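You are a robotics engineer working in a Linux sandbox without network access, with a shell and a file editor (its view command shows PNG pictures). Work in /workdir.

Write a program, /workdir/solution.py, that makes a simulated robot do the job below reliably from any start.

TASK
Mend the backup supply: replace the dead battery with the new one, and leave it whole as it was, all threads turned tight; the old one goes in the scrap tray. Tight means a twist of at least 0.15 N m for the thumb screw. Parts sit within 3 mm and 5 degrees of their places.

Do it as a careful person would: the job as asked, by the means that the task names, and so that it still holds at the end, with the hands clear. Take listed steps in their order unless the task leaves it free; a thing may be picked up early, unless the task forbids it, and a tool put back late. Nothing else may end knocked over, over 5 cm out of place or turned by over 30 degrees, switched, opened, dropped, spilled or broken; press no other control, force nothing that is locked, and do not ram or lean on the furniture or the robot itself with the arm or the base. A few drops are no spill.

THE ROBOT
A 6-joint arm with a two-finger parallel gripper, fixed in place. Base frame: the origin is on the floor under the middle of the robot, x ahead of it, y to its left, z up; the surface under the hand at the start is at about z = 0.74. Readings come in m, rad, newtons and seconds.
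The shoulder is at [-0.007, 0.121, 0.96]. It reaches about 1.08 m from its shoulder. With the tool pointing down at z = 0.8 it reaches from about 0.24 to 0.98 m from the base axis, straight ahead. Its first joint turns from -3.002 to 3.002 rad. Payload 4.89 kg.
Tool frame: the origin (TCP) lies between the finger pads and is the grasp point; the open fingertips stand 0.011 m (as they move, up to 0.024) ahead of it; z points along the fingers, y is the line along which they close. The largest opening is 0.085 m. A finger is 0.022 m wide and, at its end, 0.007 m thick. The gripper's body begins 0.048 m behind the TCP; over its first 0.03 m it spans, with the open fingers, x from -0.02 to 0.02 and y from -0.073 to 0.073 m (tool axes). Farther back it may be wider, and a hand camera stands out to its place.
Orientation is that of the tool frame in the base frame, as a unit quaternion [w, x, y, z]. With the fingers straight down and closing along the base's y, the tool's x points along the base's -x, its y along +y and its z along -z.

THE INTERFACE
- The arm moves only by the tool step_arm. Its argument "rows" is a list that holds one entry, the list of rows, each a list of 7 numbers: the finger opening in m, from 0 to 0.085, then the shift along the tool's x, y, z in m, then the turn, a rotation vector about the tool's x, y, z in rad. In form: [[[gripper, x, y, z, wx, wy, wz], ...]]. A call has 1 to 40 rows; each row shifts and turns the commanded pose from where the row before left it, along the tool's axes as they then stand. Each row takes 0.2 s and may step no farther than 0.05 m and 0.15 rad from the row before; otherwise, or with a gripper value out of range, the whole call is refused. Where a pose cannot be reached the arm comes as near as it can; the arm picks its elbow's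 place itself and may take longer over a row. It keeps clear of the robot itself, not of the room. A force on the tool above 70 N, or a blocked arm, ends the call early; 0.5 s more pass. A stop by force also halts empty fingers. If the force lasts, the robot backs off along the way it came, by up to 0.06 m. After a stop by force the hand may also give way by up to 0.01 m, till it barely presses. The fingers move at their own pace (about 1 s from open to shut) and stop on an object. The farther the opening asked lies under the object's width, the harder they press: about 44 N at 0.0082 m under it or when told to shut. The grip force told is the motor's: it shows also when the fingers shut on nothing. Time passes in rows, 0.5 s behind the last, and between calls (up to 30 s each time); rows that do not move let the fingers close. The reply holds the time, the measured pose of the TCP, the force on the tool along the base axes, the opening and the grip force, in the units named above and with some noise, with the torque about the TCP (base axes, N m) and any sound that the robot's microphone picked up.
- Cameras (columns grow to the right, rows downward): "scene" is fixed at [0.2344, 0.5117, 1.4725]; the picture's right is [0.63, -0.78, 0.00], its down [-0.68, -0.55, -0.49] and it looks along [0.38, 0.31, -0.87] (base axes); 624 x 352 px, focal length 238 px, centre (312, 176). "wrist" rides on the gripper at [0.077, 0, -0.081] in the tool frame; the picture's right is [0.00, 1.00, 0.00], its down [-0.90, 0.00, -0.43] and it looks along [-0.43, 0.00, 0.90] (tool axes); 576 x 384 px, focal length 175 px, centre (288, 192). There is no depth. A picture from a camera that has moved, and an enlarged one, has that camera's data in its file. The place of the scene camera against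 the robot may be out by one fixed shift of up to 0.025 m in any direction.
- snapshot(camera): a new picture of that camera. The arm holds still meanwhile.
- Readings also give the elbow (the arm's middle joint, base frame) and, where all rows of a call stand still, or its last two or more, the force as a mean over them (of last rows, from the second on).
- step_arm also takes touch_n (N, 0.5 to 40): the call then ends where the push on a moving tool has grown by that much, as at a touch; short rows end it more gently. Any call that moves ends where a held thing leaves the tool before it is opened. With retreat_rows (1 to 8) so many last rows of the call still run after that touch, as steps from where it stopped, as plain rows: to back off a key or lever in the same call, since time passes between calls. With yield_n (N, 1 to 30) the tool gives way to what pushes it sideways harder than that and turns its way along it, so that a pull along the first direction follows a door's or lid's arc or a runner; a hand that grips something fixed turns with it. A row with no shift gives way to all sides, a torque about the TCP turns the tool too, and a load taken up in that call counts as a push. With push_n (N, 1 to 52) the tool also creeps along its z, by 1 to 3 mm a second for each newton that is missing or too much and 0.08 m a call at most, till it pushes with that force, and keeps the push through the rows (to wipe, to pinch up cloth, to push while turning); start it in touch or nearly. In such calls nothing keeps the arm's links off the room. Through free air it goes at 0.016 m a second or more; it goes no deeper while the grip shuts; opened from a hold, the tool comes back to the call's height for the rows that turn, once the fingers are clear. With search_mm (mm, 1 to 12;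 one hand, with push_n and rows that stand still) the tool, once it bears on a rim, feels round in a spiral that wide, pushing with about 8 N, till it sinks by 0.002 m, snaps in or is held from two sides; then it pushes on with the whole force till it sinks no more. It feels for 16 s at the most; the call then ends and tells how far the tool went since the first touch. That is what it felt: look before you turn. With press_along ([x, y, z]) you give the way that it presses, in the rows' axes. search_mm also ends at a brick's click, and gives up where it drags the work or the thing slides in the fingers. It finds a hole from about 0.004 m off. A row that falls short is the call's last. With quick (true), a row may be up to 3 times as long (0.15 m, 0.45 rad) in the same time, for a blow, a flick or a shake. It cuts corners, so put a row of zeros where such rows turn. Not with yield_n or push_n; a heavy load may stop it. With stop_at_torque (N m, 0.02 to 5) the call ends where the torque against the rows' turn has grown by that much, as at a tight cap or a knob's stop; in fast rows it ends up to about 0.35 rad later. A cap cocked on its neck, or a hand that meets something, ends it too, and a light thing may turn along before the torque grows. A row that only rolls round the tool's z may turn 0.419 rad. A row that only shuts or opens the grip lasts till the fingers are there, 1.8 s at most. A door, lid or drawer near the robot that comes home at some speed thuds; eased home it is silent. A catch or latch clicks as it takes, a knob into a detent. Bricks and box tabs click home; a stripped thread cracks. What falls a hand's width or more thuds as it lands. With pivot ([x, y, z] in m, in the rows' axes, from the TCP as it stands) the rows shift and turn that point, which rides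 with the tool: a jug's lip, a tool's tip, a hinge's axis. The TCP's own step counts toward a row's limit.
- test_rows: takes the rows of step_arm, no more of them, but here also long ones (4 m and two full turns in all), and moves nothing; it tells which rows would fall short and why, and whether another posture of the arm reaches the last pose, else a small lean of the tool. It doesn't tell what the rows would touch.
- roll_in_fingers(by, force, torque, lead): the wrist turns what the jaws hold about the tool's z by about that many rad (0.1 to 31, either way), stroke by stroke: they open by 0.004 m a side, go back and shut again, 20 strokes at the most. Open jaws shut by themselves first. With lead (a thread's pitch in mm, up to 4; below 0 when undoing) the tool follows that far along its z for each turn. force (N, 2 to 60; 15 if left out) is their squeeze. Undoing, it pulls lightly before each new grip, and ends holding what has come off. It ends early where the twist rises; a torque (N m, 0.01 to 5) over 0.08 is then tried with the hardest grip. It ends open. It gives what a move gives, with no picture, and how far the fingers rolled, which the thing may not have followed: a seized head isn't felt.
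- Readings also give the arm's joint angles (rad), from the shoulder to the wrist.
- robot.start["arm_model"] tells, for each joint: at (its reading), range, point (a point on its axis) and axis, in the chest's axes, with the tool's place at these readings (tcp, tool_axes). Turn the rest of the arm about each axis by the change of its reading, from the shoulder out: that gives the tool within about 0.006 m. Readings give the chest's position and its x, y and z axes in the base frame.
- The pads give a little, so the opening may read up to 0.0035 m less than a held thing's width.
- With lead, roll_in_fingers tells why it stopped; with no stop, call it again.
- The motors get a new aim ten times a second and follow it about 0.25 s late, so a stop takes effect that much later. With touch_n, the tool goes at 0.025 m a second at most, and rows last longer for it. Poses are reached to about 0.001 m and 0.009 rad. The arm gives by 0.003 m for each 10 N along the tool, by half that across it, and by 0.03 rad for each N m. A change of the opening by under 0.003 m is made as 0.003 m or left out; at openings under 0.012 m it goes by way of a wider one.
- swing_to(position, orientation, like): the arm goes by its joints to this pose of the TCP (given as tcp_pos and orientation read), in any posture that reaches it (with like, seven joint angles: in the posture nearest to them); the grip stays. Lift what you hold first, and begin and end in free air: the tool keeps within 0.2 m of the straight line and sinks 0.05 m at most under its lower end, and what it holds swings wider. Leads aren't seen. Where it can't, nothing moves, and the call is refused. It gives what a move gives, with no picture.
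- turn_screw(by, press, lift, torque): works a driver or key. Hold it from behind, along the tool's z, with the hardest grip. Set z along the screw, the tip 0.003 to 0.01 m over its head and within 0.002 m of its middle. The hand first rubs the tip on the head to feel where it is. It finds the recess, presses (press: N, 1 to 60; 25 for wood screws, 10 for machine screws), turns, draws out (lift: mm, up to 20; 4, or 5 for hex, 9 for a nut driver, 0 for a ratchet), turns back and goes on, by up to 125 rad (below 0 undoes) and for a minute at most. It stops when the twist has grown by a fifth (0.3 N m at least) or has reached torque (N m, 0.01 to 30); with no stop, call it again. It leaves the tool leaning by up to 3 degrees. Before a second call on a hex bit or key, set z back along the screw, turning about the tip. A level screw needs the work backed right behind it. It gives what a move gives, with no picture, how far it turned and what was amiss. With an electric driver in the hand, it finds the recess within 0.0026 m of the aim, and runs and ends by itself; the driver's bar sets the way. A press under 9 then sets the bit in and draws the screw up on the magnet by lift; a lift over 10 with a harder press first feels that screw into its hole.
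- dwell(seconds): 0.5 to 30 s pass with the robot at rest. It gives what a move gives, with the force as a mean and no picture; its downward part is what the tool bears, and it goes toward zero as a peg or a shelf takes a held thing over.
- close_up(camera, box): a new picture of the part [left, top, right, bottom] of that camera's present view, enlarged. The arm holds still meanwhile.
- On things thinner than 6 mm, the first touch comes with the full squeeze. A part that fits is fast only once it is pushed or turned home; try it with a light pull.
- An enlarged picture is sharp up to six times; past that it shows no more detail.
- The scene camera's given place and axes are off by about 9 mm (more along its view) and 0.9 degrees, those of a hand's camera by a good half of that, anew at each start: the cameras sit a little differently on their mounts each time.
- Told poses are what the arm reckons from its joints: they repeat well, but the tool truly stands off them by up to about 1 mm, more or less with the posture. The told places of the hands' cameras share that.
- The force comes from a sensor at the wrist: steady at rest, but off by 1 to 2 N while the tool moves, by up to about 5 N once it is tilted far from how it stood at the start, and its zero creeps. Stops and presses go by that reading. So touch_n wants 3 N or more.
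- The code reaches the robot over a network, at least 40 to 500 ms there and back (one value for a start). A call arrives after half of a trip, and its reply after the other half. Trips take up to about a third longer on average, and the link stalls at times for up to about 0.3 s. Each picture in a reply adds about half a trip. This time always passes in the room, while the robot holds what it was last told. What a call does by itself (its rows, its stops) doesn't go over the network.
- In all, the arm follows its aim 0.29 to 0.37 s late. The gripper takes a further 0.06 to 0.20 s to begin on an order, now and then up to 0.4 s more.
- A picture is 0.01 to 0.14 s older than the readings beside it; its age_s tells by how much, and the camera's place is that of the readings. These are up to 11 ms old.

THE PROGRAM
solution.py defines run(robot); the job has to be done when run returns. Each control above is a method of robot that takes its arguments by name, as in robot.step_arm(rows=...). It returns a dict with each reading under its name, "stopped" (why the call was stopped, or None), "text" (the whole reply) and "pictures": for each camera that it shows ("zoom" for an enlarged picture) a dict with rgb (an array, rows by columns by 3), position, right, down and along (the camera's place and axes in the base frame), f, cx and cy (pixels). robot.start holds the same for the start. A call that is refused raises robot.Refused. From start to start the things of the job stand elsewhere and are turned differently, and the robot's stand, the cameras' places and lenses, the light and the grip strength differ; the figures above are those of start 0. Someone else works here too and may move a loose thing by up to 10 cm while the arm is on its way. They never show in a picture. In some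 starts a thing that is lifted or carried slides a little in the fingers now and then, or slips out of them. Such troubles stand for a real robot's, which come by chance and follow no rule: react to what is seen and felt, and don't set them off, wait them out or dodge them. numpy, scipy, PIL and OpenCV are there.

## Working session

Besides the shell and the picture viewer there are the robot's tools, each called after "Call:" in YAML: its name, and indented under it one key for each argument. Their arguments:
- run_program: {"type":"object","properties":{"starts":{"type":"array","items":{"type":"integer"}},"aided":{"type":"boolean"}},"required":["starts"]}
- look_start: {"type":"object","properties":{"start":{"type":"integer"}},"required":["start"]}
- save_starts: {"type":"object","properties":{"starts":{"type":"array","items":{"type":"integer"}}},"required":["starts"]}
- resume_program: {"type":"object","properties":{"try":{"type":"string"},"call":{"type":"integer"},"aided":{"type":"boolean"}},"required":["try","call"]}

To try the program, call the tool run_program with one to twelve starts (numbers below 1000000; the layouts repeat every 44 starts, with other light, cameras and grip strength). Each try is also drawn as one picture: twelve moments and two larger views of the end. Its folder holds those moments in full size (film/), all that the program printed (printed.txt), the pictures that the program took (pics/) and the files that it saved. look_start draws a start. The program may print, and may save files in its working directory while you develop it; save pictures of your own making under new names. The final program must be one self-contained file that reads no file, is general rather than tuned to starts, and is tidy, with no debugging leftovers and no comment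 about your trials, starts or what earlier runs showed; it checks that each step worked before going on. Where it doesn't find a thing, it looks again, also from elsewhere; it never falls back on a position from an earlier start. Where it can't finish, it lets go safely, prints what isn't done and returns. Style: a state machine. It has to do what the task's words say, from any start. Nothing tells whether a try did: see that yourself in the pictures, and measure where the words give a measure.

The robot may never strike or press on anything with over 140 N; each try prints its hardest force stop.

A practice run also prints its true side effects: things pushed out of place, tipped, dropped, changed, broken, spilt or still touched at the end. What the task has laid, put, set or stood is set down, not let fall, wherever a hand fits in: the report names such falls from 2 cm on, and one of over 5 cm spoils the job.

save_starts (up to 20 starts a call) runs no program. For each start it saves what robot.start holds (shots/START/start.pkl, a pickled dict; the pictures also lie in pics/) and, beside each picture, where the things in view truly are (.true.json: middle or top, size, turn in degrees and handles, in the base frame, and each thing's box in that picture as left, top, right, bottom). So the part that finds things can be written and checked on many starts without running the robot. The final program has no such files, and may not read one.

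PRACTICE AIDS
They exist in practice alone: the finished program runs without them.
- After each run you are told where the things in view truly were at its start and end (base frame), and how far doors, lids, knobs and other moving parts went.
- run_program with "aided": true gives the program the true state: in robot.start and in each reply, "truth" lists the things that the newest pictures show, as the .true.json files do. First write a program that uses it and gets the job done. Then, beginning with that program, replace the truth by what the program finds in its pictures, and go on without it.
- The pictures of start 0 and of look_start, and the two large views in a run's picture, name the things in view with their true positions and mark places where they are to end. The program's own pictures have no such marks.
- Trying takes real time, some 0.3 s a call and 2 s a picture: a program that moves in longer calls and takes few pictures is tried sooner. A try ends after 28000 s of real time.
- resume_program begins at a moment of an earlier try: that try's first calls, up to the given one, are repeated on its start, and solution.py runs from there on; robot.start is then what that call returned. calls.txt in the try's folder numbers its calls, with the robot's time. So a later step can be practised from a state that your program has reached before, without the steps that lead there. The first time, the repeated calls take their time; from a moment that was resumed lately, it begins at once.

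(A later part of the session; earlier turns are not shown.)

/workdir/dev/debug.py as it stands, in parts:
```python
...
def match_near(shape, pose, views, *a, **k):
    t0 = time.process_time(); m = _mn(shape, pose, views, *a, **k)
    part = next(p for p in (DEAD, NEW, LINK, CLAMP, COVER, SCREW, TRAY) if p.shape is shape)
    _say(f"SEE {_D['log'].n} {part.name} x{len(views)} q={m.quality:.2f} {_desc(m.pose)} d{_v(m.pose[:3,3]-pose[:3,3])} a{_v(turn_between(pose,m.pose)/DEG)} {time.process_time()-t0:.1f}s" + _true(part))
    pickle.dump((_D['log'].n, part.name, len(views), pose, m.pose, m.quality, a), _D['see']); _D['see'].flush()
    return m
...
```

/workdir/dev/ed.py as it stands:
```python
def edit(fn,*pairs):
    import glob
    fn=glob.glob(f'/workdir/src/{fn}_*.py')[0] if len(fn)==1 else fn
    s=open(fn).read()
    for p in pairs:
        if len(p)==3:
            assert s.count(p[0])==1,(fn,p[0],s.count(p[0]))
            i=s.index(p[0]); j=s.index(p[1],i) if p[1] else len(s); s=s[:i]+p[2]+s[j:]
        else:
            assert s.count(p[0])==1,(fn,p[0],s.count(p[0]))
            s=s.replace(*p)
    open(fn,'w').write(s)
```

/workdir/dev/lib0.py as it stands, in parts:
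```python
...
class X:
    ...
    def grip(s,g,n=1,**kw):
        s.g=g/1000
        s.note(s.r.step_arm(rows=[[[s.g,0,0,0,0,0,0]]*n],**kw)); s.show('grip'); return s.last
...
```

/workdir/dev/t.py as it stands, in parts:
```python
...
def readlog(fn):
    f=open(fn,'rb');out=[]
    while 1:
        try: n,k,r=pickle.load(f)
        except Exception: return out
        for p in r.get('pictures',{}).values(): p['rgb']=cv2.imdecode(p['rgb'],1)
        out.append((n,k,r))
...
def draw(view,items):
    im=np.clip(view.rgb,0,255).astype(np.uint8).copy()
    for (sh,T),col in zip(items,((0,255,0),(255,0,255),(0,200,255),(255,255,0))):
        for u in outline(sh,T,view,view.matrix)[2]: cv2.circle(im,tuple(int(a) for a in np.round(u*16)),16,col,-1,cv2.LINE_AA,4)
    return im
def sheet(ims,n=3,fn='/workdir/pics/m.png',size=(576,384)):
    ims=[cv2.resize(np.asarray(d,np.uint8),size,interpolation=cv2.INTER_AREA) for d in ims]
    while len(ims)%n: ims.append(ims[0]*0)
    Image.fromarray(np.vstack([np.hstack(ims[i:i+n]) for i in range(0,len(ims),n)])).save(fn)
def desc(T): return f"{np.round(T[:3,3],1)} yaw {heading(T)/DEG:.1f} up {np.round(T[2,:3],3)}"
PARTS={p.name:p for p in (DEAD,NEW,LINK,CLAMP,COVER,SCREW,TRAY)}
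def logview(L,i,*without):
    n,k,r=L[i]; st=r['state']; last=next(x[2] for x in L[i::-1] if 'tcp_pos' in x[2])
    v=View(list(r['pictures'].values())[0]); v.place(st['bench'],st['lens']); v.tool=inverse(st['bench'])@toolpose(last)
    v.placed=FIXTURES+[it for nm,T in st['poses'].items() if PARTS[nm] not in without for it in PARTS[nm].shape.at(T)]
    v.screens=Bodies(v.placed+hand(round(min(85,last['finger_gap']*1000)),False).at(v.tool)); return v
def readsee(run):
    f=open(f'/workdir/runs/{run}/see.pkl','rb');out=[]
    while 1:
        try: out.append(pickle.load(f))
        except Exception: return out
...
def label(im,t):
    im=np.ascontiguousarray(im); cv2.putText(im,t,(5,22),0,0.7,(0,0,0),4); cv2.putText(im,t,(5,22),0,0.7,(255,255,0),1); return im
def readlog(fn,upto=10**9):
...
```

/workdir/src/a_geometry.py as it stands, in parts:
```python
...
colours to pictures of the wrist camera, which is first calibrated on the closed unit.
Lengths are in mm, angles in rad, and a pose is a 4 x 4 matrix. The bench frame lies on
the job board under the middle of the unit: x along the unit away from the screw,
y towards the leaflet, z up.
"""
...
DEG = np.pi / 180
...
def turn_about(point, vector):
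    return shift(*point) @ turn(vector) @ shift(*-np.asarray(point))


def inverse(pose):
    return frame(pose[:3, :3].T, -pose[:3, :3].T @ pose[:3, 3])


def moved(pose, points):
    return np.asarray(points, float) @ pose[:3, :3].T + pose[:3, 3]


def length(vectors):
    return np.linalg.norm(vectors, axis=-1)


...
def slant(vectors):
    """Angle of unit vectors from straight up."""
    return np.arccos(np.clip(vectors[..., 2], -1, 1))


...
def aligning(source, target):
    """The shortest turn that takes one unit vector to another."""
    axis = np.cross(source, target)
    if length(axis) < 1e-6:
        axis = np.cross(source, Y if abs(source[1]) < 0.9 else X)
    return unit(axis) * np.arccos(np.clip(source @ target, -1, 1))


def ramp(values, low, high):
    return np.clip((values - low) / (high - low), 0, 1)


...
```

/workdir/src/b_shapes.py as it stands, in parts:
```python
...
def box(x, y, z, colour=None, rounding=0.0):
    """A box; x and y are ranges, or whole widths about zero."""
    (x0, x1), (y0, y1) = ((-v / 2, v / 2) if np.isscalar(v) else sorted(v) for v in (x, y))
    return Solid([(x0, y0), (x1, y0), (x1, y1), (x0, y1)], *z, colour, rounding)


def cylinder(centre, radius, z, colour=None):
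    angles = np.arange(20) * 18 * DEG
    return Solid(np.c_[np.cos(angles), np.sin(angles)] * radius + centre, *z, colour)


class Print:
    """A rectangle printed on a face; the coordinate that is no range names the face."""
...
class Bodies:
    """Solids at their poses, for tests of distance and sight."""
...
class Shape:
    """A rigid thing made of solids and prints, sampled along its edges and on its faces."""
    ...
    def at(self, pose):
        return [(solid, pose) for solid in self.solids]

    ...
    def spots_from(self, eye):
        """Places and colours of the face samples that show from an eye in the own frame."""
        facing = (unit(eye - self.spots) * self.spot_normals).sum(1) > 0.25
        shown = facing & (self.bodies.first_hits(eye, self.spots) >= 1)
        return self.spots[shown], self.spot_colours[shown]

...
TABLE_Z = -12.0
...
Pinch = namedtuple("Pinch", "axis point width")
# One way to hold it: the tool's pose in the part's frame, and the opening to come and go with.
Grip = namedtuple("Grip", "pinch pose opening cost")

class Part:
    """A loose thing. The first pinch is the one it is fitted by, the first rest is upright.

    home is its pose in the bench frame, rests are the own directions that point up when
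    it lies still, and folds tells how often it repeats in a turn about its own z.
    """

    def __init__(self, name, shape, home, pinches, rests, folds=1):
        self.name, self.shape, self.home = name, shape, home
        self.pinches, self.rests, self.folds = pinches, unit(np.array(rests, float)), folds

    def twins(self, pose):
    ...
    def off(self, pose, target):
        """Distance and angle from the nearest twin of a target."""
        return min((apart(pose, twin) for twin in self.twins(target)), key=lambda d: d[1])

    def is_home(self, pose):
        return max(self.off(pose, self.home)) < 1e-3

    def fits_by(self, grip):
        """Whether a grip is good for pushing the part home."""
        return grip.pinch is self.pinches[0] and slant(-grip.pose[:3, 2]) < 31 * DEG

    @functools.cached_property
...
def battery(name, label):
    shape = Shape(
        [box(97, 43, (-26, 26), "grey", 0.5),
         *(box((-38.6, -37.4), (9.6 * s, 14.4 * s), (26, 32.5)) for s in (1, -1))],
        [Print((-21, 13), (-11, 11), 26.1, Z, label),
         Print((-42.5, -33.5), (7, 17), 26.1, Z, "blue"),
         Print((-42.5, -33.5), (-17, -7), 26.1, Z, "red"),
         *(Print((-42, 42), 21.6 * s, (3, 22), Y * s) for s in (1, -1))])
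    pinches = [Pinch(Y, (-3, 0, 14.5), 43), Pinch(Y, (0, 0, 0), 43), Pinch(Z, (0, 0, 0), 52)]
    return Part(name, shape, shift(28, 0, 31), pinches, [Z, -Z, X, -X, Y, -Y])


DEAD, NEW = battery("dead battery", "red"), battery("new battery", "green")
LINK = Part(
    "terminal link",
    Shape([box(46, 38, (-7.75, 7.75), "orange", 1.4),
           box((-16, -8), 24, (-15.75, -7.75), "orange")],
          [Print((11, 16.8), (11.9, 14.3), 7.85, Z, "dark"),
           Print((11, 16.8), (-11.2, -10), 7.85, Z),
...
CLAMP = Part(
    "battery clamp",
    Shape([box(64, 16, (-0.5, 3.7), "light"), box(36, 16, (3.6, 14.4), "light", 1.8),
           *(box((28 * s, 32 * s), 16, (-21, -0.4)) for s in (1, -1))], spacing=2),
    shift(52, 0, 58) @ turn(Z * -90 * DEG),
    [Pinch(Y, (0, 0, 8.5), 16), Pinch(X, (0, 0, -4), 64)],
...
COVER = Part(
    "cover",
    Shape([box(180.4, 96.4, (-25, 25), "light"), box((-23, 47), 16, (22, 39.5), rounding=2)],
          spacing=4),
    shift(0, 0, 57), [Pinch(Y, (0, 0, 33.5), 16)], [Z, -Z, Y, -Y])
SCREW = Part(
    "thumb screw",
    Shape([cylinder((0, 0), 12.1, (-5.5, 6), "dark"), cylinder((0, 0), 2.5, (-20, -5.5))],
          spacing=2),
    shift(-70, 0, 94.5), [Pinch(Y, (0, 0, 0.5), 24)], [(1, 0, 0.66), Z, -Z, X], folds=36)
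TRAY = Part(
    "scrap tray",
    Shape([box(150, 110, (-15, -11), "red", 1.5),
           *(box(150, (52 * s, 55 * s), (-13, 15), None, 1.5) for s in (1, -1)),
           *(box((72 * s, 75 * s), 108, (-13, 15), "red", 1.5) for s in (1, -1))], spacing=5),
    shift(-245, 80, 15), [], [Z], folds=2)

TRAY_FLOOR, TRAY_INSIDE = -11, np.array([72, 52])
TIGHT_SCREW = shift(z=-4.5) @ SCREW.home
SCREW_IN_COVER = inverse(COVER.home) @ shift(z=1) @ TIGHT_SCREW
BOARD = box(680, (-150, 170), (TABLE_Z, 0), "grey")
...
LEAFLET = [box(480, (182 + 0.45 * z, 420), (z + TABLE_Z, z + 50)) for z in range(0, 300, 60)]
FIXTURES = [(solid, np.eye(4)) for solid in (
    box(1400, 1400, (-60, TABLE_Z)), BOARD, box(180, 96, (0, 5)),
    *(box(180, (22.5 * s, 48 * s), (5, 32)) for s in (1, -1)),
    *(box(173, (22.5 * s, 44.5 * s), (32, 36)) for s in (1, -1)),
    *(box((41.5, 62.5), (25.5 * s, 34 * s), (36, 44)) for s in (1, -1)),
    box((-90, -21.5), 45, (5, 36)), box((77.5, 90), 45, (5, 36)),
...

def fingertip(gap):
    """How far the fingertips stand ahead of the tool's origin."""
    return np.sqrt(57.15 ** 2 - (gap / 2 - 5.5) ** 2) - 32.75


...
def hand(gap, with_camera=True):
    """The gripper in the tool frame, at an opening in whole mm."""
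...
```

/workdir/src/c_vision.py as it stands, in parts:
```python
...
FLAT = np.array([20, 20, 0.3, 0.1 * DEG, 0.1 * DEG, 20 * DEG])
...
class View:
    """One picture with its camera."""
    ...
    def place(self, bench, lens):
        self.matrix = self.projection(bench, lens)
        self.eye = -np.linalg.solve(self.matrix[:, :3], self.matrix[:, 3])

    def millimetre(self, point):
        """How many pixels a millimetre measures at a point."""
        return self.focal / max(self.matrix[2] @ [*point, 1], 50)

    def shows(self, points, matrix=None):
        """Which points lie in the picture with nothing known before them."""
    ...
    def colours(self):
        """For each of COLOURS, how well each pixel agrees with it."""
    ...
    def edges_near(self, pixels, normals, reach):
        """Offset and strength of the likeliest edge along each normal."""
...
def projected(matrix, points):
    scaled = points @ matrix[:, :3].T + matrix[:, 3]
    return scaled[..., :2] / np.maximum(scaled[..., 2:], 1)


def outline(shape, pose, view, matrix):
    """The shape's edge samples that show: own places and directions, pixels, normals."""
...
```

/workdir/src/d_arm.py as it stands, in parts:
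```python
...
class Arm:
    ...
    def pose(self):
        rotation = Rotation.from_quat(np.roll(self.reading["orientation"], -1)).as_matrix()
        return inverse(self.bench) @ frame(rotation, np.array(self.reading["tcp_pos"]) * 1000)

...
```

```bash
cd /workdir && python - <<'E'
exec(open('dev/t.py').read())
L=readlog('runs/015_start0/log.pkl',140)
for i in (0,):
    for t in L[i][2]['truth']: print(t)
seen=set()
for n,k,r in L[1:]:
    for t in r.get('truth') or []:
        if t['name'] not in seen and t['name'] not in [x['name'] for x in L[0][2]['truth']]: seen.add(t['name']); print(t)
E
```

```text
{'name': 'new battery', 'centre': [0.597, 0.45, 0.781], 'size': [0.097, 0.043, 0.059], 'yaw': -159.0, 'tilt': 0, 'foot_top_z': [0.752, 0.81]}
{'name': 'supply cover', 'centre': [0.424, 0.601, 0.816], 'size': [0.18, 0.096, 0.065], 'yaw': -45.0, 'tilt': 0, 'foot_top_z': [0.784, 0.849]}
{'name': 'thumb screw', 'centre': [0.375, 0.651, 0.835], 'size': [0.024, 0.024, 0.026], 'yaw': -45.0, 'tilt': 0, 'foot_top_z': [0.822, 0.848]}
{'name': 'ups scrap', 'top': [0.308, 0.831, 0.756], 'size': [0.144, 0.104], 'yaw': -45.0}
{'name': 'backup supply unit', 'centre': [0.424, 0.601, 0.791], 'size': [0.18, 0.096, 0.078], 'yaw': -45.0, 'tilt': 0, 'foot_top_z': [0.752, 0.83]}
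{'name': 'grey job board', 'centre': [0.431, 0.608, 0.746], 'size': [0.68, 0.32, 0.012], 'yaw': -45.0, 'tilt': 0, 'foot_top_z': [0.74, 0.752]}
{'name': 'backup supply leaflet', 'centre': [0.639, 0.794, 0.873], 'size': [0.42, 0.193, 0.265], 'yaw': -45.0, 'tilt': 0, 'foot_top_z': [0.74, 1.005]}
{'name': 'scrap tray', 'centre': [0.308, 0.831, 0.767], 'size': [0.15, 0.11, 0.03], 'yaw': -45.0, 'tilt': 0, 'foot_top_z': [0.752, 0.782]}
{'name': 'blue staff t-shirt', 'centre': [0.772, 0.255, 0.784], 'corners': [[0.903, 0.244, 0.742], [0.764, 0.354, 0.801], [0.659, 0.242, 0.743], [0.831, 0.106, 0.747]], 'top_z': 0.884, 'own_corners': [[0.712, 0.184, 0.743], [0.767, 0.276, 0.742], [0.806, 0.107, 0.752], [0.682, 0.249, 0.741]], 'lies_open': 0.12, 'neck': [0.873, 0.311, 0.745]}
{'name': 'terminal link', 'centre': [0.407, 0.618, 0.813], 'size': [0.046, 0.038, 0.023], 'yaw': -45.0, 'tilt': 0, 'foot_top_z': [0.801, 0.824]}
{'name': 'battery clamp', 'centre': [0.461, 0.564, 0.807], 'size': [0.016, 0.064, 0.035], 'yaw': -45.0, 'tilt': 0, 'foot_top_z': [0.789, 0.824]}
{'name': 'dead battery', 'centre': [0.444, 0.581, 0.786], 'size': [0.097, 0.043, 0.059], 'yaw': -45.0, 'tilt': 0, 'foot_top_z': [0.757, 0.815]}
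```

```bash
cd /workdir && grep -H '^CAL' runs/*/debug.txt | cut -c1-170; grep -E '^(SEE|STATE|PLAN|SETB)' runs/015_start15/debug.txt | sed -n 1,48p | sed 's/ d(.*s TRUE/ TRUE/' | cut -c1-150
```

```text
runs/014_start0/debug.txt:CAL lens [-2.63 -2.48  4.11] [ 0.09 -0.19  0.14] -0.0048 bench [423.5 601.7 751.5] yaw -45.0 up [  0.   0. 100.] -45.01
runs/014_start15/debug.txt:CAL lens [-1.24  0.88 -5.58] [-0.01  0.15 -0.41] -0.0040 bench [600.3 565.5 752.4] yaw -45.0 up [  0.   0. 100.] -45.05
runs/015_start0/debug.txt:CAL lens [-2.53 -2.2   3.69] [ 0.14 -0.2   0.13] -0.0050 bench (423.4 601.6 752) y-45.0 u(0 0) -44.99
runs/015_start15/debug.txt:CAL lens [-1.15  0.72 -6.01] [-0.06  0.16 -0.4 ] -0.0022 bench (600.3 565.6 752.4) y-45.0 u(0 0) -45.05
STATE SURVEY after call 0
SEE 22 new battery x2 q=0.05 (254.1 87.7 7.2) y1.6 u(20.2 32.6) TRUE (318.3 142.4 28.6) yaw 7.0 tilt 0
SEE 26 new battery x2 q=0.73 (317.9 140.8 27.1) y7.6 u(0 -0.5) TRUE (318.3 142.4 28.6) yaw 7.0 tilt 0
STATE LOOSEN_SCREW after call 26
STATE REMOVE_COVER after call 36
SEE 38 scrap tray x1 q=0.72 (-245 79.8 16.5) y0.1 u(0 -0.1) TRUE (-245.2 80.5 14.6) yaw 0.0 tilt 0
PLAN cover grip (0 0 51.8) y0.0 u(0 0) open 34 goal (-220 -80 25) y0.0 u(0 0) 0.2s
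SEE 40 cover x1 q=0.86 (-0.3 -0.4 57.1) y0.2 u(-0.3 -0.4) TRUE (0.3 0.8 64.6) yaw 0.0 tilt 0
SEE 44 cover x1 q=0.91 (-0.4 0.2 70.9) y0.0 u(-0.4 0.2) TRUE (0.3 0.8 77.6) yaw 0.0 tilt 0
SEE 49 cover x1 q=0.88 (-219.7 -79.5 39.6) y0.1 u(-0.1 0) TRUE (-218.9 -78.6 46.6) yaw 0.0 tilt 0
SEE 54 cover x1 q=0.75 (-219.6 -79.4 24.9) y0.2 u(0 1.8) TRUE (-218.9 -78.6 31.6) yaw 0.0 tilt 0
STATE KEEP_SCREW after call 54
SEE 56 thumb screw x1 q=0.99 (-289.4 -79.8 59.6) y1.2 u(0.1 1.1) TRUE (-288.9 -79.4 50.6) yaw 91.0 tilt 0
STATE REMOVE_CLAMP after call 56
PLAN battery clamp grip (0 0 26.8) y0.0 u(0 0) open 34 goal (70 -105 21) y-90.0 u(0 0) 0.4s
SEE 58 battery clamp x1 q=0.92 (51.7 -0.3 59.5) y-89.8 u(0.3 0) TRUE (52.6 0.8 54.6) yaw 0.0 tilt 0
SEE 62 battery clamp x1 q=0.80 (50.8 0.4 72.1) y-90.0 u(-0.4 0.1) TRUE (51.2 0.8 67.6) yaw 0.0 tilt 0
SEE 64 battery clamp x1 q=0.72 (69.9 -105.3 36.5) y-89.9 u(-0.4 0.2) TRUE (70.4 -104.5 31.6) yaw 0.0 tilt 0
SEE 69 battery clamp x1 q=0.89 (69.9 -105.7 23.1) y-90.0 u(0.7 0.1) TRUE (70.4 -104.5 16.6) yaw 0.0 tilt 0
STATE REMOVE_LINK after call 69
PLAN terminal link grip (0 0 17.8) y0.0 u(0 0) open 56 goal (-40 -105 13.3) y0.0 u(-25 0) 0.4s
SEE 71 terminal link x1 q=0.98 (-23.8 -0.7 66.5) y0.3 u(-0.1 -0.3) TRUE (-23.1 0 60.6) yaw 0.0 tilt 0
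SEE 75 terminal link x1 q=0.89 (-23.4 -0.8 79.4) y0.1 u(-0.1 -0.2) TRUE (-23.1 0 73.6) yaw 0.0 tilt 0
SEE 78 terminal link x1 q=0.94 (-40.7 -104.8 28.5) y0.2 u(-25.7 -0.3) TRUE (-42.1 -103.9 22.6) yaw 0.0 tilt 15
SEE 84 terminal link x1 q=0.97 (-40.6 -104.6 14) y-0.4 u(-24.9 -0.1) TRUE (-40.7 -103.9 8.6) yaw 0.0 tilt 14
STATE SCRAP_BATTERY after call 84
SEE 87 scrap tray x1 q=0.75 (-246.3 80.2 14.6) y-0.0 u(1.2 2.1) TRUE (-245.2 80.5 14.6) yaw 0.0 tilt 0
PLAN dead battery grip (-3 0 30.6) y0.0 u(0 0) open 61 goal (-246.4 79.9 29.6) y-0.0 u(1.2 2.1) 0.6s
SEE 89 dead battery x1 q=0.86 (27.5 -0.5 31.8) y0.2 u(-0.1 0.1) TRUE (28.5 0.8 33.6) yaw 0.0 tilt 0
SEE 93 dead battery x1 q=0.88 (27.6 -1 45.6) y0.0 u(0.1 -0.1) TRUE (27.8 0.1 47.6) yaw 0.0 tilt 0
SEE 96 dead battery x1 q=0.94 (-247.4 79.7 43.5) y-0.0 u(-1.5 5.9) TRUE (-246.6 80.5 45.6) yaw 0.0 tilt 4
SEE 98 scrap tray x1 q=0.73 (-244.7 80.2 11.4) y0.0 u(0.9 -7.1) TRUE (-245.2 80.5 14.6) yaw 0.0 tilt 0
SEE 99 dead battery x1 q=0.94 (-246.9 80 48.2) y-0.0 u(0.3 5.5) TRUE (-246.6 80.5 50.6) yaw 0.0 tilt 3
SEE 103 dead battery x1 q=0.84 (27.8 0.7 84.9) y0.0 u(0.2 0.1) TRUE (28.5 2.2 86.6) yaw 0.0 tilt 0
SEE 108 dead battery x1 q=0.87 (28.4 0.2 32) y0.2 u(-0.1 -0.2) TRUE (29.3 1.5 33.6) yaw 0.0 tilt 0
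SETBACK the place for the dead battery is not as it was
STATE SCRAP_BATTERY after call 108
SEE 110 scrap tray x1 q=0.75 (-245.2 80.3 11.4) y0.2 u(0.5 0) TRUE (-245.2 80.5 14.6) yaw 0.0 tilt 0
PLAN dead battery grip (-3 0 30.6) y0.0 u(0 0) open 61 goal (-228.2 80.3 26.5) y0.2 u(0.5 0) 0.3s
SEE 112 dead battery x1 q=0.87 (28.2 0.1 31.9) y0.2 u(0 0) TRUE (29.3 1.5 33.6) yaw 0.0 tilt 0
SEE 116 dead battery x1 q=0.87 (28.1 -1.1 43.9) y0.4 u(0.1 0.1) TRUE (29.3 0.1 45.6) yaw 0.0 tilt 0
SEE 119 dead battery x1 q=0.93 (-227.8 80.2 68.3) y0.3 u(-0.2 3.6) TRUE (-227.5 81.2 70.6) yaw 0.0 tilt 2
SEE 120 scrap tray x1 q=0.63 (-245.3 80.6 14.5) y0.4 u(-3.1 -3) TRUE (-245.2 80.5 14.6) yaw 0.0 tilt 0
SEE 126 dead battery x1 q=0.88 (-227.6 79.8 30.9) y-0.2 u(0.2 -0.5) TRUE (-226.8 80.5 32.6) yaw 0.0 tilt 0
STATE FIT_BATTERY after call 126
PLAN new battery grip (-3 0 30.6) y180.0 u(0 0) open 61 goal (28 0 31) y0.0 u(0 0) 0.5s
SEE 129 new battery x1 q=0.85 (318.3 141 26.6) y7.6 u(-0.4 0.1) TRUE (318.3 142.4 28.6) yaw 8.0 tilt 0
SEE 134 new battery x1 q=0.28 (318.8 142.7 35.4) y8.3 u(0.2 24.6) TRUE (319.1 137.5 39.6) yaw 8.0 tilt 0
```

```bash
cd /workdir && cp -r src /tmp/src_015 && python - <<'E'
exec(open('dev/ed.py').read())
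edit('a',('''Lengths are in mm, angles in rad, and a pose is a 4 x 4 matrix. The bench frame lies on
the job board under the middle of the unit: x along the unit away from the screw,
y towards the leaflet, z up.''','''Lengths are in mm, angles in rad, and a pose is a 4 x 4 matrix. The bench frame lies on
the job board where the middle of the unit is first found: x along the unit away from the
screw, y towards the leaflet, z up.'''))
edit('b',
('home is its pose in the bench frame, rests','home is its pose in the frame of the unit, rests'),
('''    def is_home(self, pose):
        return max(self.off(pose, self.home)) < 1e-3

''','''    def levelled(self, pose):
        """The pose made exactly level, if it is nearly one of rest."""
        up = self.rests[(self.rests @ pose[2, :3]).argmax()]
        tilt = aligning(pose[:3, :3] @ up, Z)
        return turn_about(pose[:3, 3], tilt) @ pose if length(tilt) < 2 * DEG else pose

'''),
('''        return grip.pinch is self.pinches[0] and slant(-grip.pose[:3, 2]) < 31 * DEG
''','''        return (grip.pinch is self.pinches[0] and grip.is_square
                and slant(-grip.pose[:3, 2]) < 31 * DEG)
'''),
('# One way to hold it:','class Part:','''

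class Grip(namedtuple("Grip", "pinch pose opening cost")):
    """One way to hold a part: the tool's pose in its frame, and the opening to come with."""

    @property
    def is_square(self):
        """Whether the pads lie flat on the part."""
        return abs(self.pose[:3, 1] @ self.pinch.axis) > np.cos(1.5 * DEG)


'''),
('[box(97, 43, (-26, 26), "grey", 0.5),','[box(97.4, 43.4, (-26, 26), "grey", 0.5),'),
('21.6 * s','21.8 * s'),
('box(46, 38, (-7.75','box(46.4, 38.4, (-7.75'),
('''box(64, 16, (-0.5, 3.7), "light"), box(36, 16, (3.6, 14.4), "light", 1.8),
           *(box((28 * s, 32 * s), 16, (-21, -0.4))''','''box(64.4, 16.4, (-0.5, 3.7), "light"), box(36.4, 16.4, (3.6, 14.4), "light", 1.8),
           *(box((28 * s, 32.2 * s), 16.4, (-21, -0.4))'''),
('''
TRAY_FLOOR, TRAY_INSIDE''','''BASE = Part(
    "backup supply",
    Shape([box(180, 96, (0, 32), "dark"), box(173, 89, (31, 36)),
           *(box((41.5, 62.5), (25.5 * s, 34 * s), (35, 44)) for s in (1, -1)),
           box((-43, -29.5), 29, (35, 57)), cylinder((-70, 0), 5, (35, 78)),
           *(cylinder((x, -30), 4.7, (35, 50)) for x in (-74, -60)),
           box((-80, -52), (16, 36), (35, 58)), box((-72, -60), (14, 38), (38, 64), rounding=3)],
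          [Print((-83.7, -27), (-40.3, 40.3), 36.1, Z, "green"),
           Print((-22.7, 79.6), (-23.6, 23.6), 36.1, Z)], 5),
    np.eye(4), [], [Z])

TRAY_FLOOR, TRAY_INSIDE'''),
('FIXTURES = [','\n\ndef fingertip','FIXTURES = [(solid, np.eye(4)) for solid in (box(1400, 1400, (-60, TABLE_Z)), BOARD, *LEAFLET)]\n'),
)
edit('dev/t.py',('(DEAD,NEW,LINK,CLAMP,COVER,SCREW,TRAY)','(DEAD,NEW,LINK,CLAMP,COVER,SCREW,TRAY,BASE)'),
("    v.placed=FIXTURES","    st['poses'].setdefault(BASE.name,np.eye(4))\n    v.placed=FIXTURES"))
E
python - <<'E'
exec(open('/workdir/dev/t.py').read())
ims=[]
for run,ids,bs in (('015_start0',(52,56,58,65,67,71,78,82,86,89,96,98,128,134,142,147,153,155,160),(52,82,86,128,142,155)),('015_start15',(58,62,69,71,84,89,129),(71,103,108))):
    L=readlog(f'/workdir/runs/{run}/log.pkl',170); S={s[0]:s for s in readsee(run)}
    for i in ids:
        s=S[i]; p=PARTS[s[1]]; v=logview(L,i,p)
        m=match_near(p.shape,s[3],[v],*s[6]); print(i,p.name,f'{s[5]:.2f}->{m.quality:.2f}',s[4][:3,3],desc(m.pose))
    for i in bs:
        v=logview(L,i,BASE); st=L[i][2]['state']
        if st['load']: v.screens=Bodies(v.placed+hand(43,False).at(v.tool)+PARTS[st['load']].shape.at(v.tool@st['in_hand']))
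        m=match_near(BASE.shape,np.eye(4),[v],FLAT); print('BASE',i,f'{m.quality:.2f}',desc(m.pose))
        ims.append(label(draw(v,[(BASE.shape,m.pose)]),f'{i} {m.quality:.2f}'))
sheet(ims)
E
```

```text
52 battery clamp 0.94->0.96 [51.82 -0.48 59.47] [51.8  0.5 57.9] yaw -89.9 up [-0.01  0.    1.  ]
56 battery clamp 0.79->0.82 [51.4   0.05 72.64] [51.3  0.9 71.5] yaw -90.0 up [-0.01  0.    1.  ]
58 battery clamp 0.64->0.66 [  69.12 -105.29   36.45] [  69.  -104.2   35. ] yaw -89.9 up [-0.01  0.    1.  ]
65 battery clamp 0.80->0.80 [  69.92 -104.62   22.72] [  69.8 -103.4   20.7] yaw -89.8 up [-0.01  0.    1.  ]
67 terminal link 0.98->0.98 [-23.66   0.15  66.42] [-24.3   0.1  65.4] yaw 0.2 up [-0. -0.  1.]
71 terminal link 0.88->0.86 [-23.39   0.25  79.44] [-24.1   0.2  78.6] yaw 0.0 up [-0.  0.  1.]
78 terminal link 0.94->0.83 [ -40.17 -104.67   14.06] [ -41.2 -104.7   13.1] yaw -0.1 up [-0.26 -0.    0.97]
82 dead battery 0.83->0.85 [27.59 -0.01 31.55] [27.  -0.  30.8] yaw 0.1 up [-0.01  0.    1.  ]
86 dead battery 0.74->0.74 [27.5   0.48 44.86] [26.9  0.5 44.3] yaw 0.1 up [-0.01  0.01  1.  ]
89 dead battery 0.86->0.85 [-244.16   79.52   47.63] [-244.5   79.5   47.2] yaw 0.0 up [0.01 0.   1.  ]
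96 dead battery 0.93->0.92 [-244.9    80.19   30.81] [-245.3   80.2   30.2] yaw 0.2 up [0.01 0.   1.  ]
98 new battery 0.87->0.85 [229.04  15.21  27.04] [229.2  15.5  26.5] yaw -114.3 up [ 0.01 -0.    1.  ]
128 new battery 0.76->0.74 [27.58  1.08 84.97] [27.3  1.1 84.7] yaw 0.1 up [-0. -0.  1.]
134 new battery 0.69->0.71 [27.43  0.51 31.79] [28.1  0.5 32.3] yaw 0.4 up [-0.   -0.01  1.  ]
142 terminal link 0.89->0.87 [-23.32   0.62  87.9 ] [-24.    0.6  87.1] yaw -0.2 up [-0.  0.  1.]
147 terminal link 0.97->0.98 [-23.52  -0.07  66.39] [-24.2  -0.1  65.4] yaw 0.1 up [-0.01 -0.01  1.  ]
153 battery clamp 0.65->0.65 [  68.95 -103.86   35.46] [  68.9 -103.1   34.4] yaw -89.7 up [-0.01  0.01  1.  ]
155 battery clamp 0.75->0.77 [52.05  0.21 92.19] [52.   0.8 91.4] yaw -89.6 up [ 0. -0.  1.]
160 battery clamp 0.91->0.96 [52.02 -0.72 59.96] [51.9  0.6 57.9] yaw -90.3 up [-0.  0.  1.]
BASE 52 0.00 [0.  0.4 0.3] yaw 0.3 up [0. 0. 1.]
BASE 82 0.44 [-0.2 -0.1  0.9] yaw 0.2 up [ 0. -0.  1.]
BASE 86 0.05 [ 1.9 -1.5 -0.7] yaw 3.6 up [ 0.01 -0.    1.  ]
BASE 128 0.00 [-1.2  0.1  0.6] yaw -0.1 up [ 0. -0.  1.]
BASE 142 0.04 [9.1 0.2 0.5] yaw 0.3 up [-0. -0.  1.]
BASE 155 0.08 [ 0.7 15.9  0.3] yaw 8.7 up [-0. -0.  1.]
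58 battery clamp 0.92->0.97 [51.66 -0.28 59.46] [51.7  0.7 57.8] yaw -89.8 up [-0.01  0.    1.  ]
62 battery clamp 0.80->0.81 [50.78  0.45 72.13] [50.8  1.2 71. ] yaw -90.0 up [-0.01  0.    1.  ]
69 battery clamp 0.89->0.91 [  69.94 -105.71   23.12] [  69.9 -104.4   20.8] yaw -90.0 up [-0.01  0.    1.  ]
71 terminal link 0.98->0.97 [-23.76  -0.73  66.47] [-24.4  -0.7  65.3] yaw 0.2 up [-0. -0.  1.]
84 terminal link 0.97->0.93 [ -40.61 -104.64   14.04] [ -41.6 -104.6   13. ] yaw -0.5 up [-0.26  0.    0.97]
89 dead battery 0.86->0.90 [27.48 -0.54 31.75] [27.2 -0.5 31.3] yaw 0.2 up [-0.  0.  1.]
129 new battery 0.85->0.83 [318.32 141.03  26.63] [318.7 141.3  26.1] yaw 7.5 up [-0.  0.  1.]
BASE 71 0.31 [-1.3 -1.   0.5] yaw -0.0 up [-0. -0.  1.]
BASE 103 0.00 [-1.1 -0.7  0.4] yaw 0.4 up [ 0. -0.  1.]
BASE 108 0.36 [-0.2 -0.5  1. ] yaw 0.2 up [0. 0. 1.]
```

View /workdir/pics/m.png

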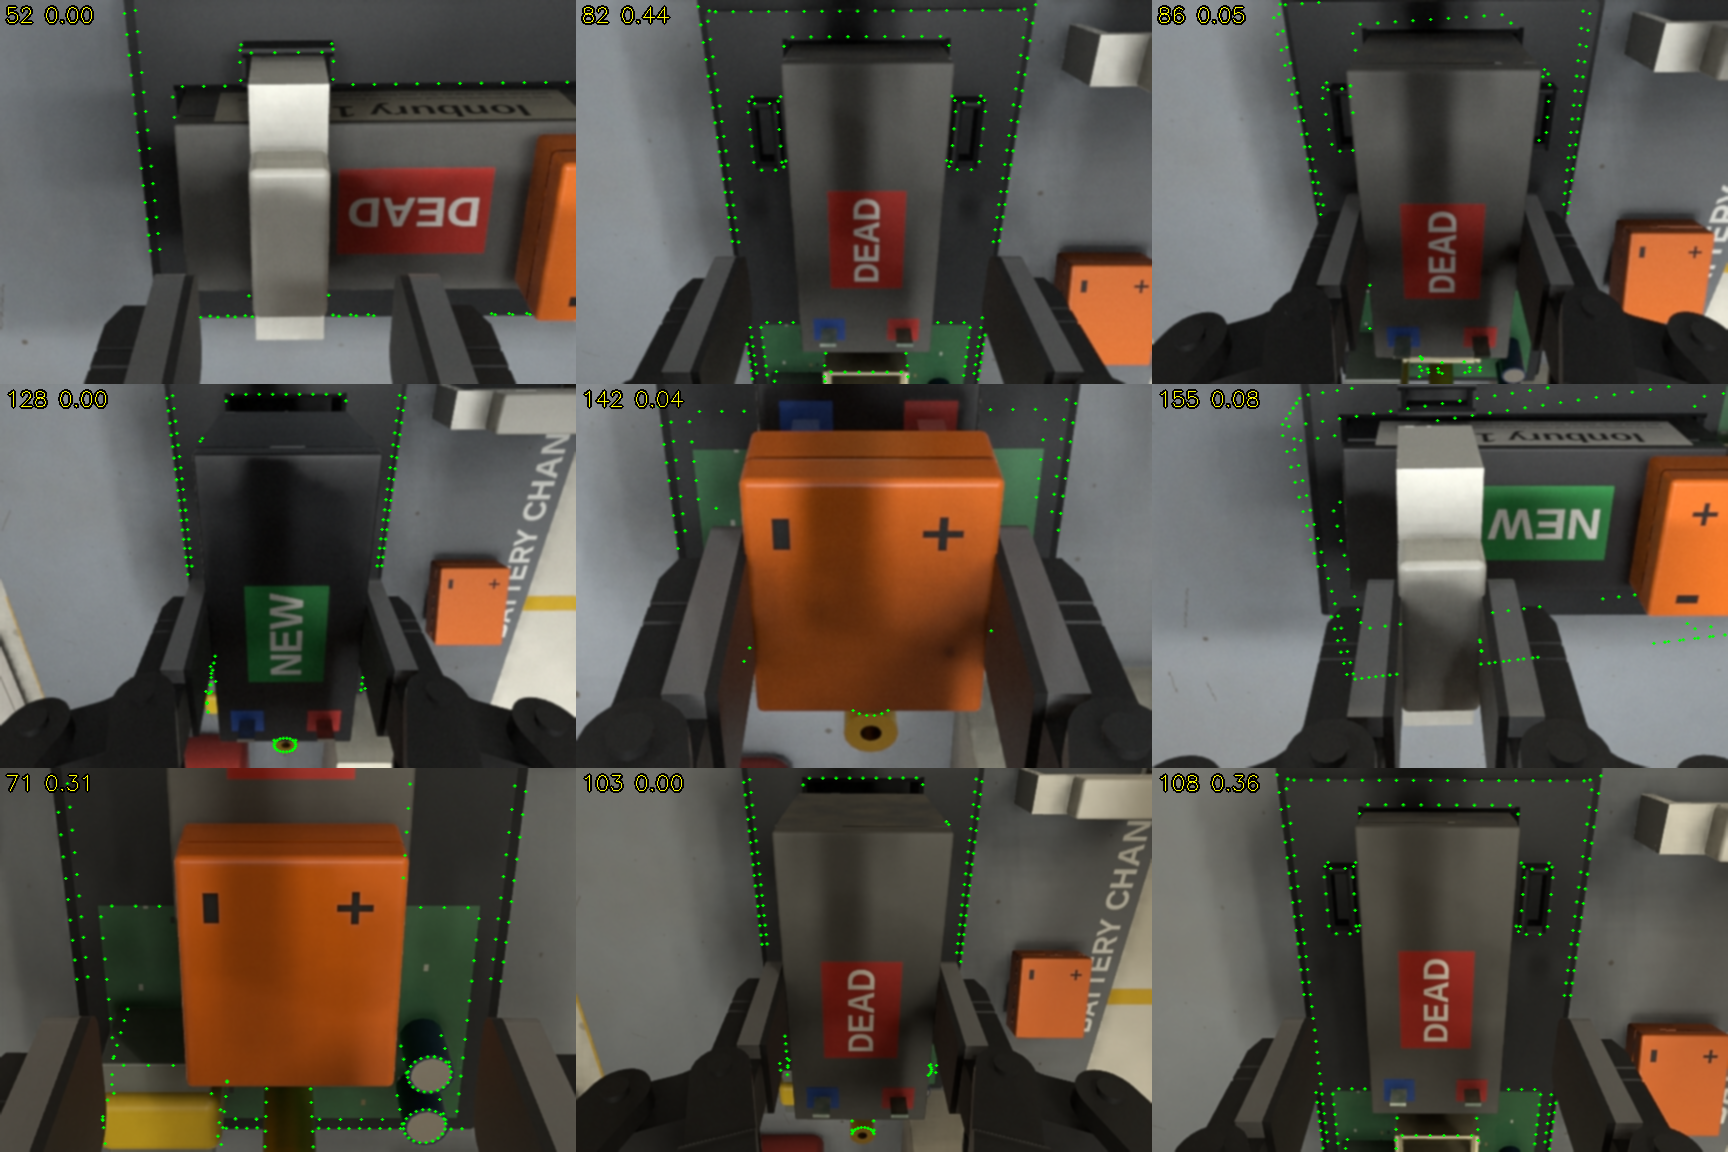

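```bash
cd /workdir && python - <<'E'
exec(open('dev/ed.py').read())
edit('b',('97.4, 43.4','97.2, 43.2'),('21.8 * s','21.7 * s'),('46.4, 38.4','46.2, 38.2'),
('''box(64.4, 16.4, (-0.5, 3.7), "light"), box(36.4, 16.4, (3.6, 14.4), "light", 1.8),
           *(box((28 * s, 32.2 * s), 16.4,''','''box(64.2, 16.2, (-0.5, 3.7), "light"), box(36.2, 16.2, (3.6, 14.4), "light", 1.8),
           *(box((28 * s, 32.1 * s), 16.2,'''))
E
python - <<'E'
exec(open('/workdir/dev/t.py').read())
ims=[]
L=readlog('/workdir/runs/015_start0/log.pkl',120); st=L[100][2]['state']
for i in (132,135,137):
    p=json.load(open(f'/workdir/runs/008_start0/pics/{i}_zoom.json')); p['rgb']=np.array(Image.open(f'/workdir/runs/008_start0/pics/{i}_zoom.png').convert('RGB'))
    v=View(p); v.place(st['bench'],st['lens']); v.screens=Bodies(FIXTURES)
    m=match_near(BASE.shape,np.eye(4),[v],FLAT); print(i,m.quality,desc(m.pose),v.eye)
    ims.append(label(draw(v,[(BASE.shape,m.pose)]),f'{i} {m.quality:.2f}'))
for i in range(104,120):
    if L[i][0]=='close_up':
        v=logview(L,i,BASE); m=match_near(BASE.shape,np.eye(4),[v],FLAT); print(i,m.quality,desc(m.pose),v.eye)
        if i<110: ims.append(label(draw(v,[(BASE.shape,m.pose)]),f'{i} {m.quality:.2f}'))
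sheet(ims,2,size=(864,576))
E
```

```text
132 0.3611638563091803 [ 0.  -0.3  1. ] yaw -0.1 up [ 0. -0.  1.] [  2.49 -78.23 238.39]
135 0.04404012317177765 [14.8  0.3  0. ] yaw 2.5 up [0.01 0.01 1.  ] [ 42.35  -6.43 207.58]
137 0.0 [0.2 1.4 0.5] yaw -0.0 up [0. 0. 1.] [  55.57 -106.99  167.48]
109 0.7139209553230118 [-1.1 -0.1  0.1] yaw 0.0 up [-0.  0.  1.] [171.03 -36.98 280.67]
111 0.6525550541587725 [-2.1  0.1  0.1] yaw -0.0 up [-0.  0.  1.] [260.72 -36.83 281.09]
113 0.0 [0. 0. 0.] yaw 0.0 up [0. 0. 1.] [192.77 -21.05 213.59]
115 0.0 [-0.1 -1.5 -0. ] yaw 0.6 up [0. 0. 1.] [272.17 -21.16 213.69]
117 0.0 [0. 0. 0.] yaw 0.0 up [0. 0. 1.] [147.6  104.73 259.39]
119 0.0 [0. 0. 0.] yaw 0.0 up [0. 0. 1.] [227.22 104.43 259.29]
```

View /workdir/pics/m.png

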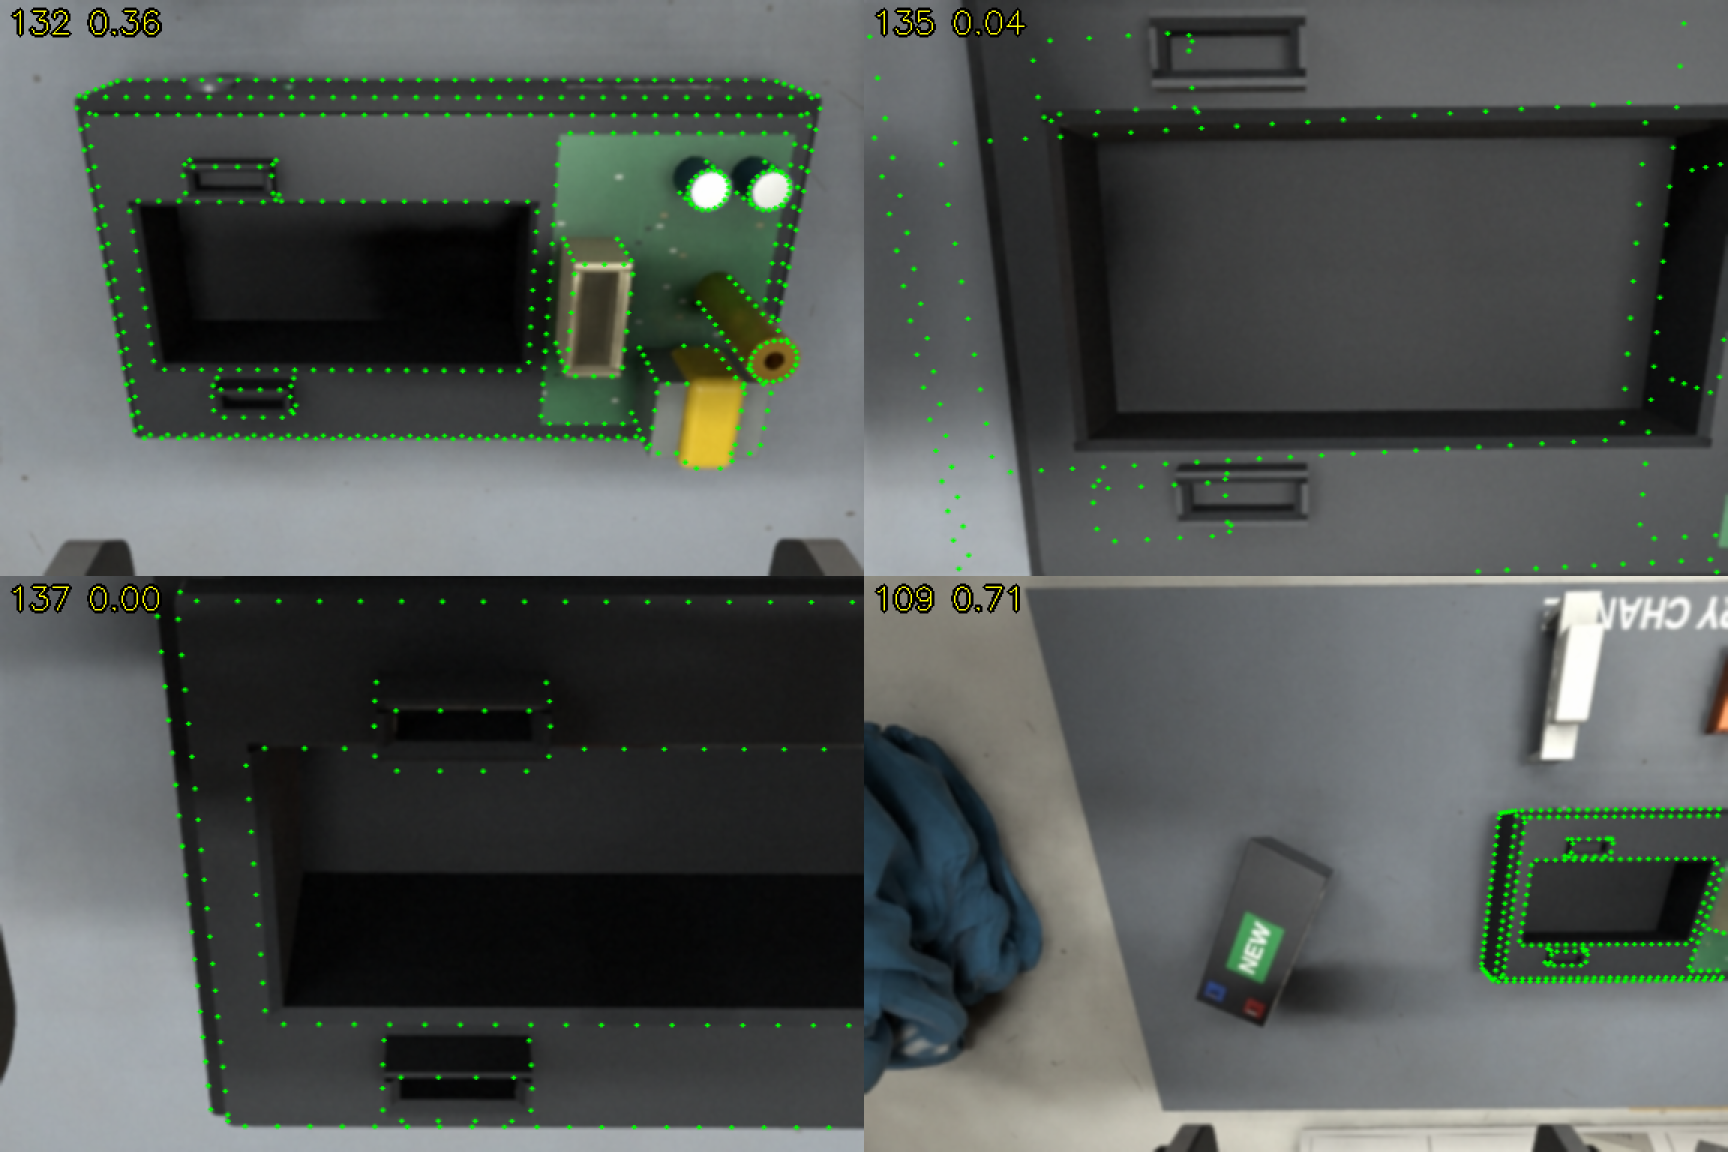

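```bash
cd /workdir && cat >> dev/t.py <<'E'
def drawq(view,shape,pose,s=2):
    im=cv2.resize(np.clip(view.rgb,0,255).astype(np.uint8),None,fx=s,fy=s,interpolation=cv2.INTER_CUBIC)
    points,tangents,pixels,normals=outline(shape,pose,view,view.matrix)
    if not len(points): return im
    slack=max(1.2,0.45*view.millimetre(pose[:3,3])); o,st=view.edges_near(pixels,normals,2*slack)
    hits=ramp(st,0,0.45)*ramp(np.abs(o),1.6*slack,0.6*slack)
    P=lambda u:tuple(int(a) for a in np.round(((u+.5)*s-.5)*16))
    for u,h in zip(pixels,hits): cv2.circle(im,P(u),28,(int(255*(1-h)),int(255*h),0),-1,cv2.LINE_AA,4)
    spots,cols=shape.spots_from(moved(inverse(pose),view.eye)); sh=view.shows(moved(pose,spots))
    for u,c in zip(projected(view.matrix@pose,spots[sh]),cols[sh]):
        h=view.colours[c,int(round(u[1])),int(round(u[0]))]; cv2.circle(im,P(u),16*7,(int(255*(1-h)),int(255*h),255),2,cv2.LINE_AA,4)
    return im
E
python - <<'E'
exec(open('/workdir/dev/t.py').read())
L=readlog('/workdir/runs/015_start0/log.pkl',120); st=L[100][2]['state']
i=132
p=json.load(open(f'/workdir/runs/008_start0/pics/{i}_zoom.json')); p['rgb']=np.array(Image.open(f'/workdir/runs/008_start0/pics/{i}_zoom.png').convert('RGB'))
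v=View(p); v.place(st['bench'],st['lens']); v.screens=Bodies(FIXTURES)
m=match_near(BASE.shape,np.eye(4),[v],FLAT)
Image.fromarray(drawq(v,BASE.shape,m.pose,3)[120:1000,100:1700]).save('/workdir/pics/m.png')
E
```

```text
(no output)
```

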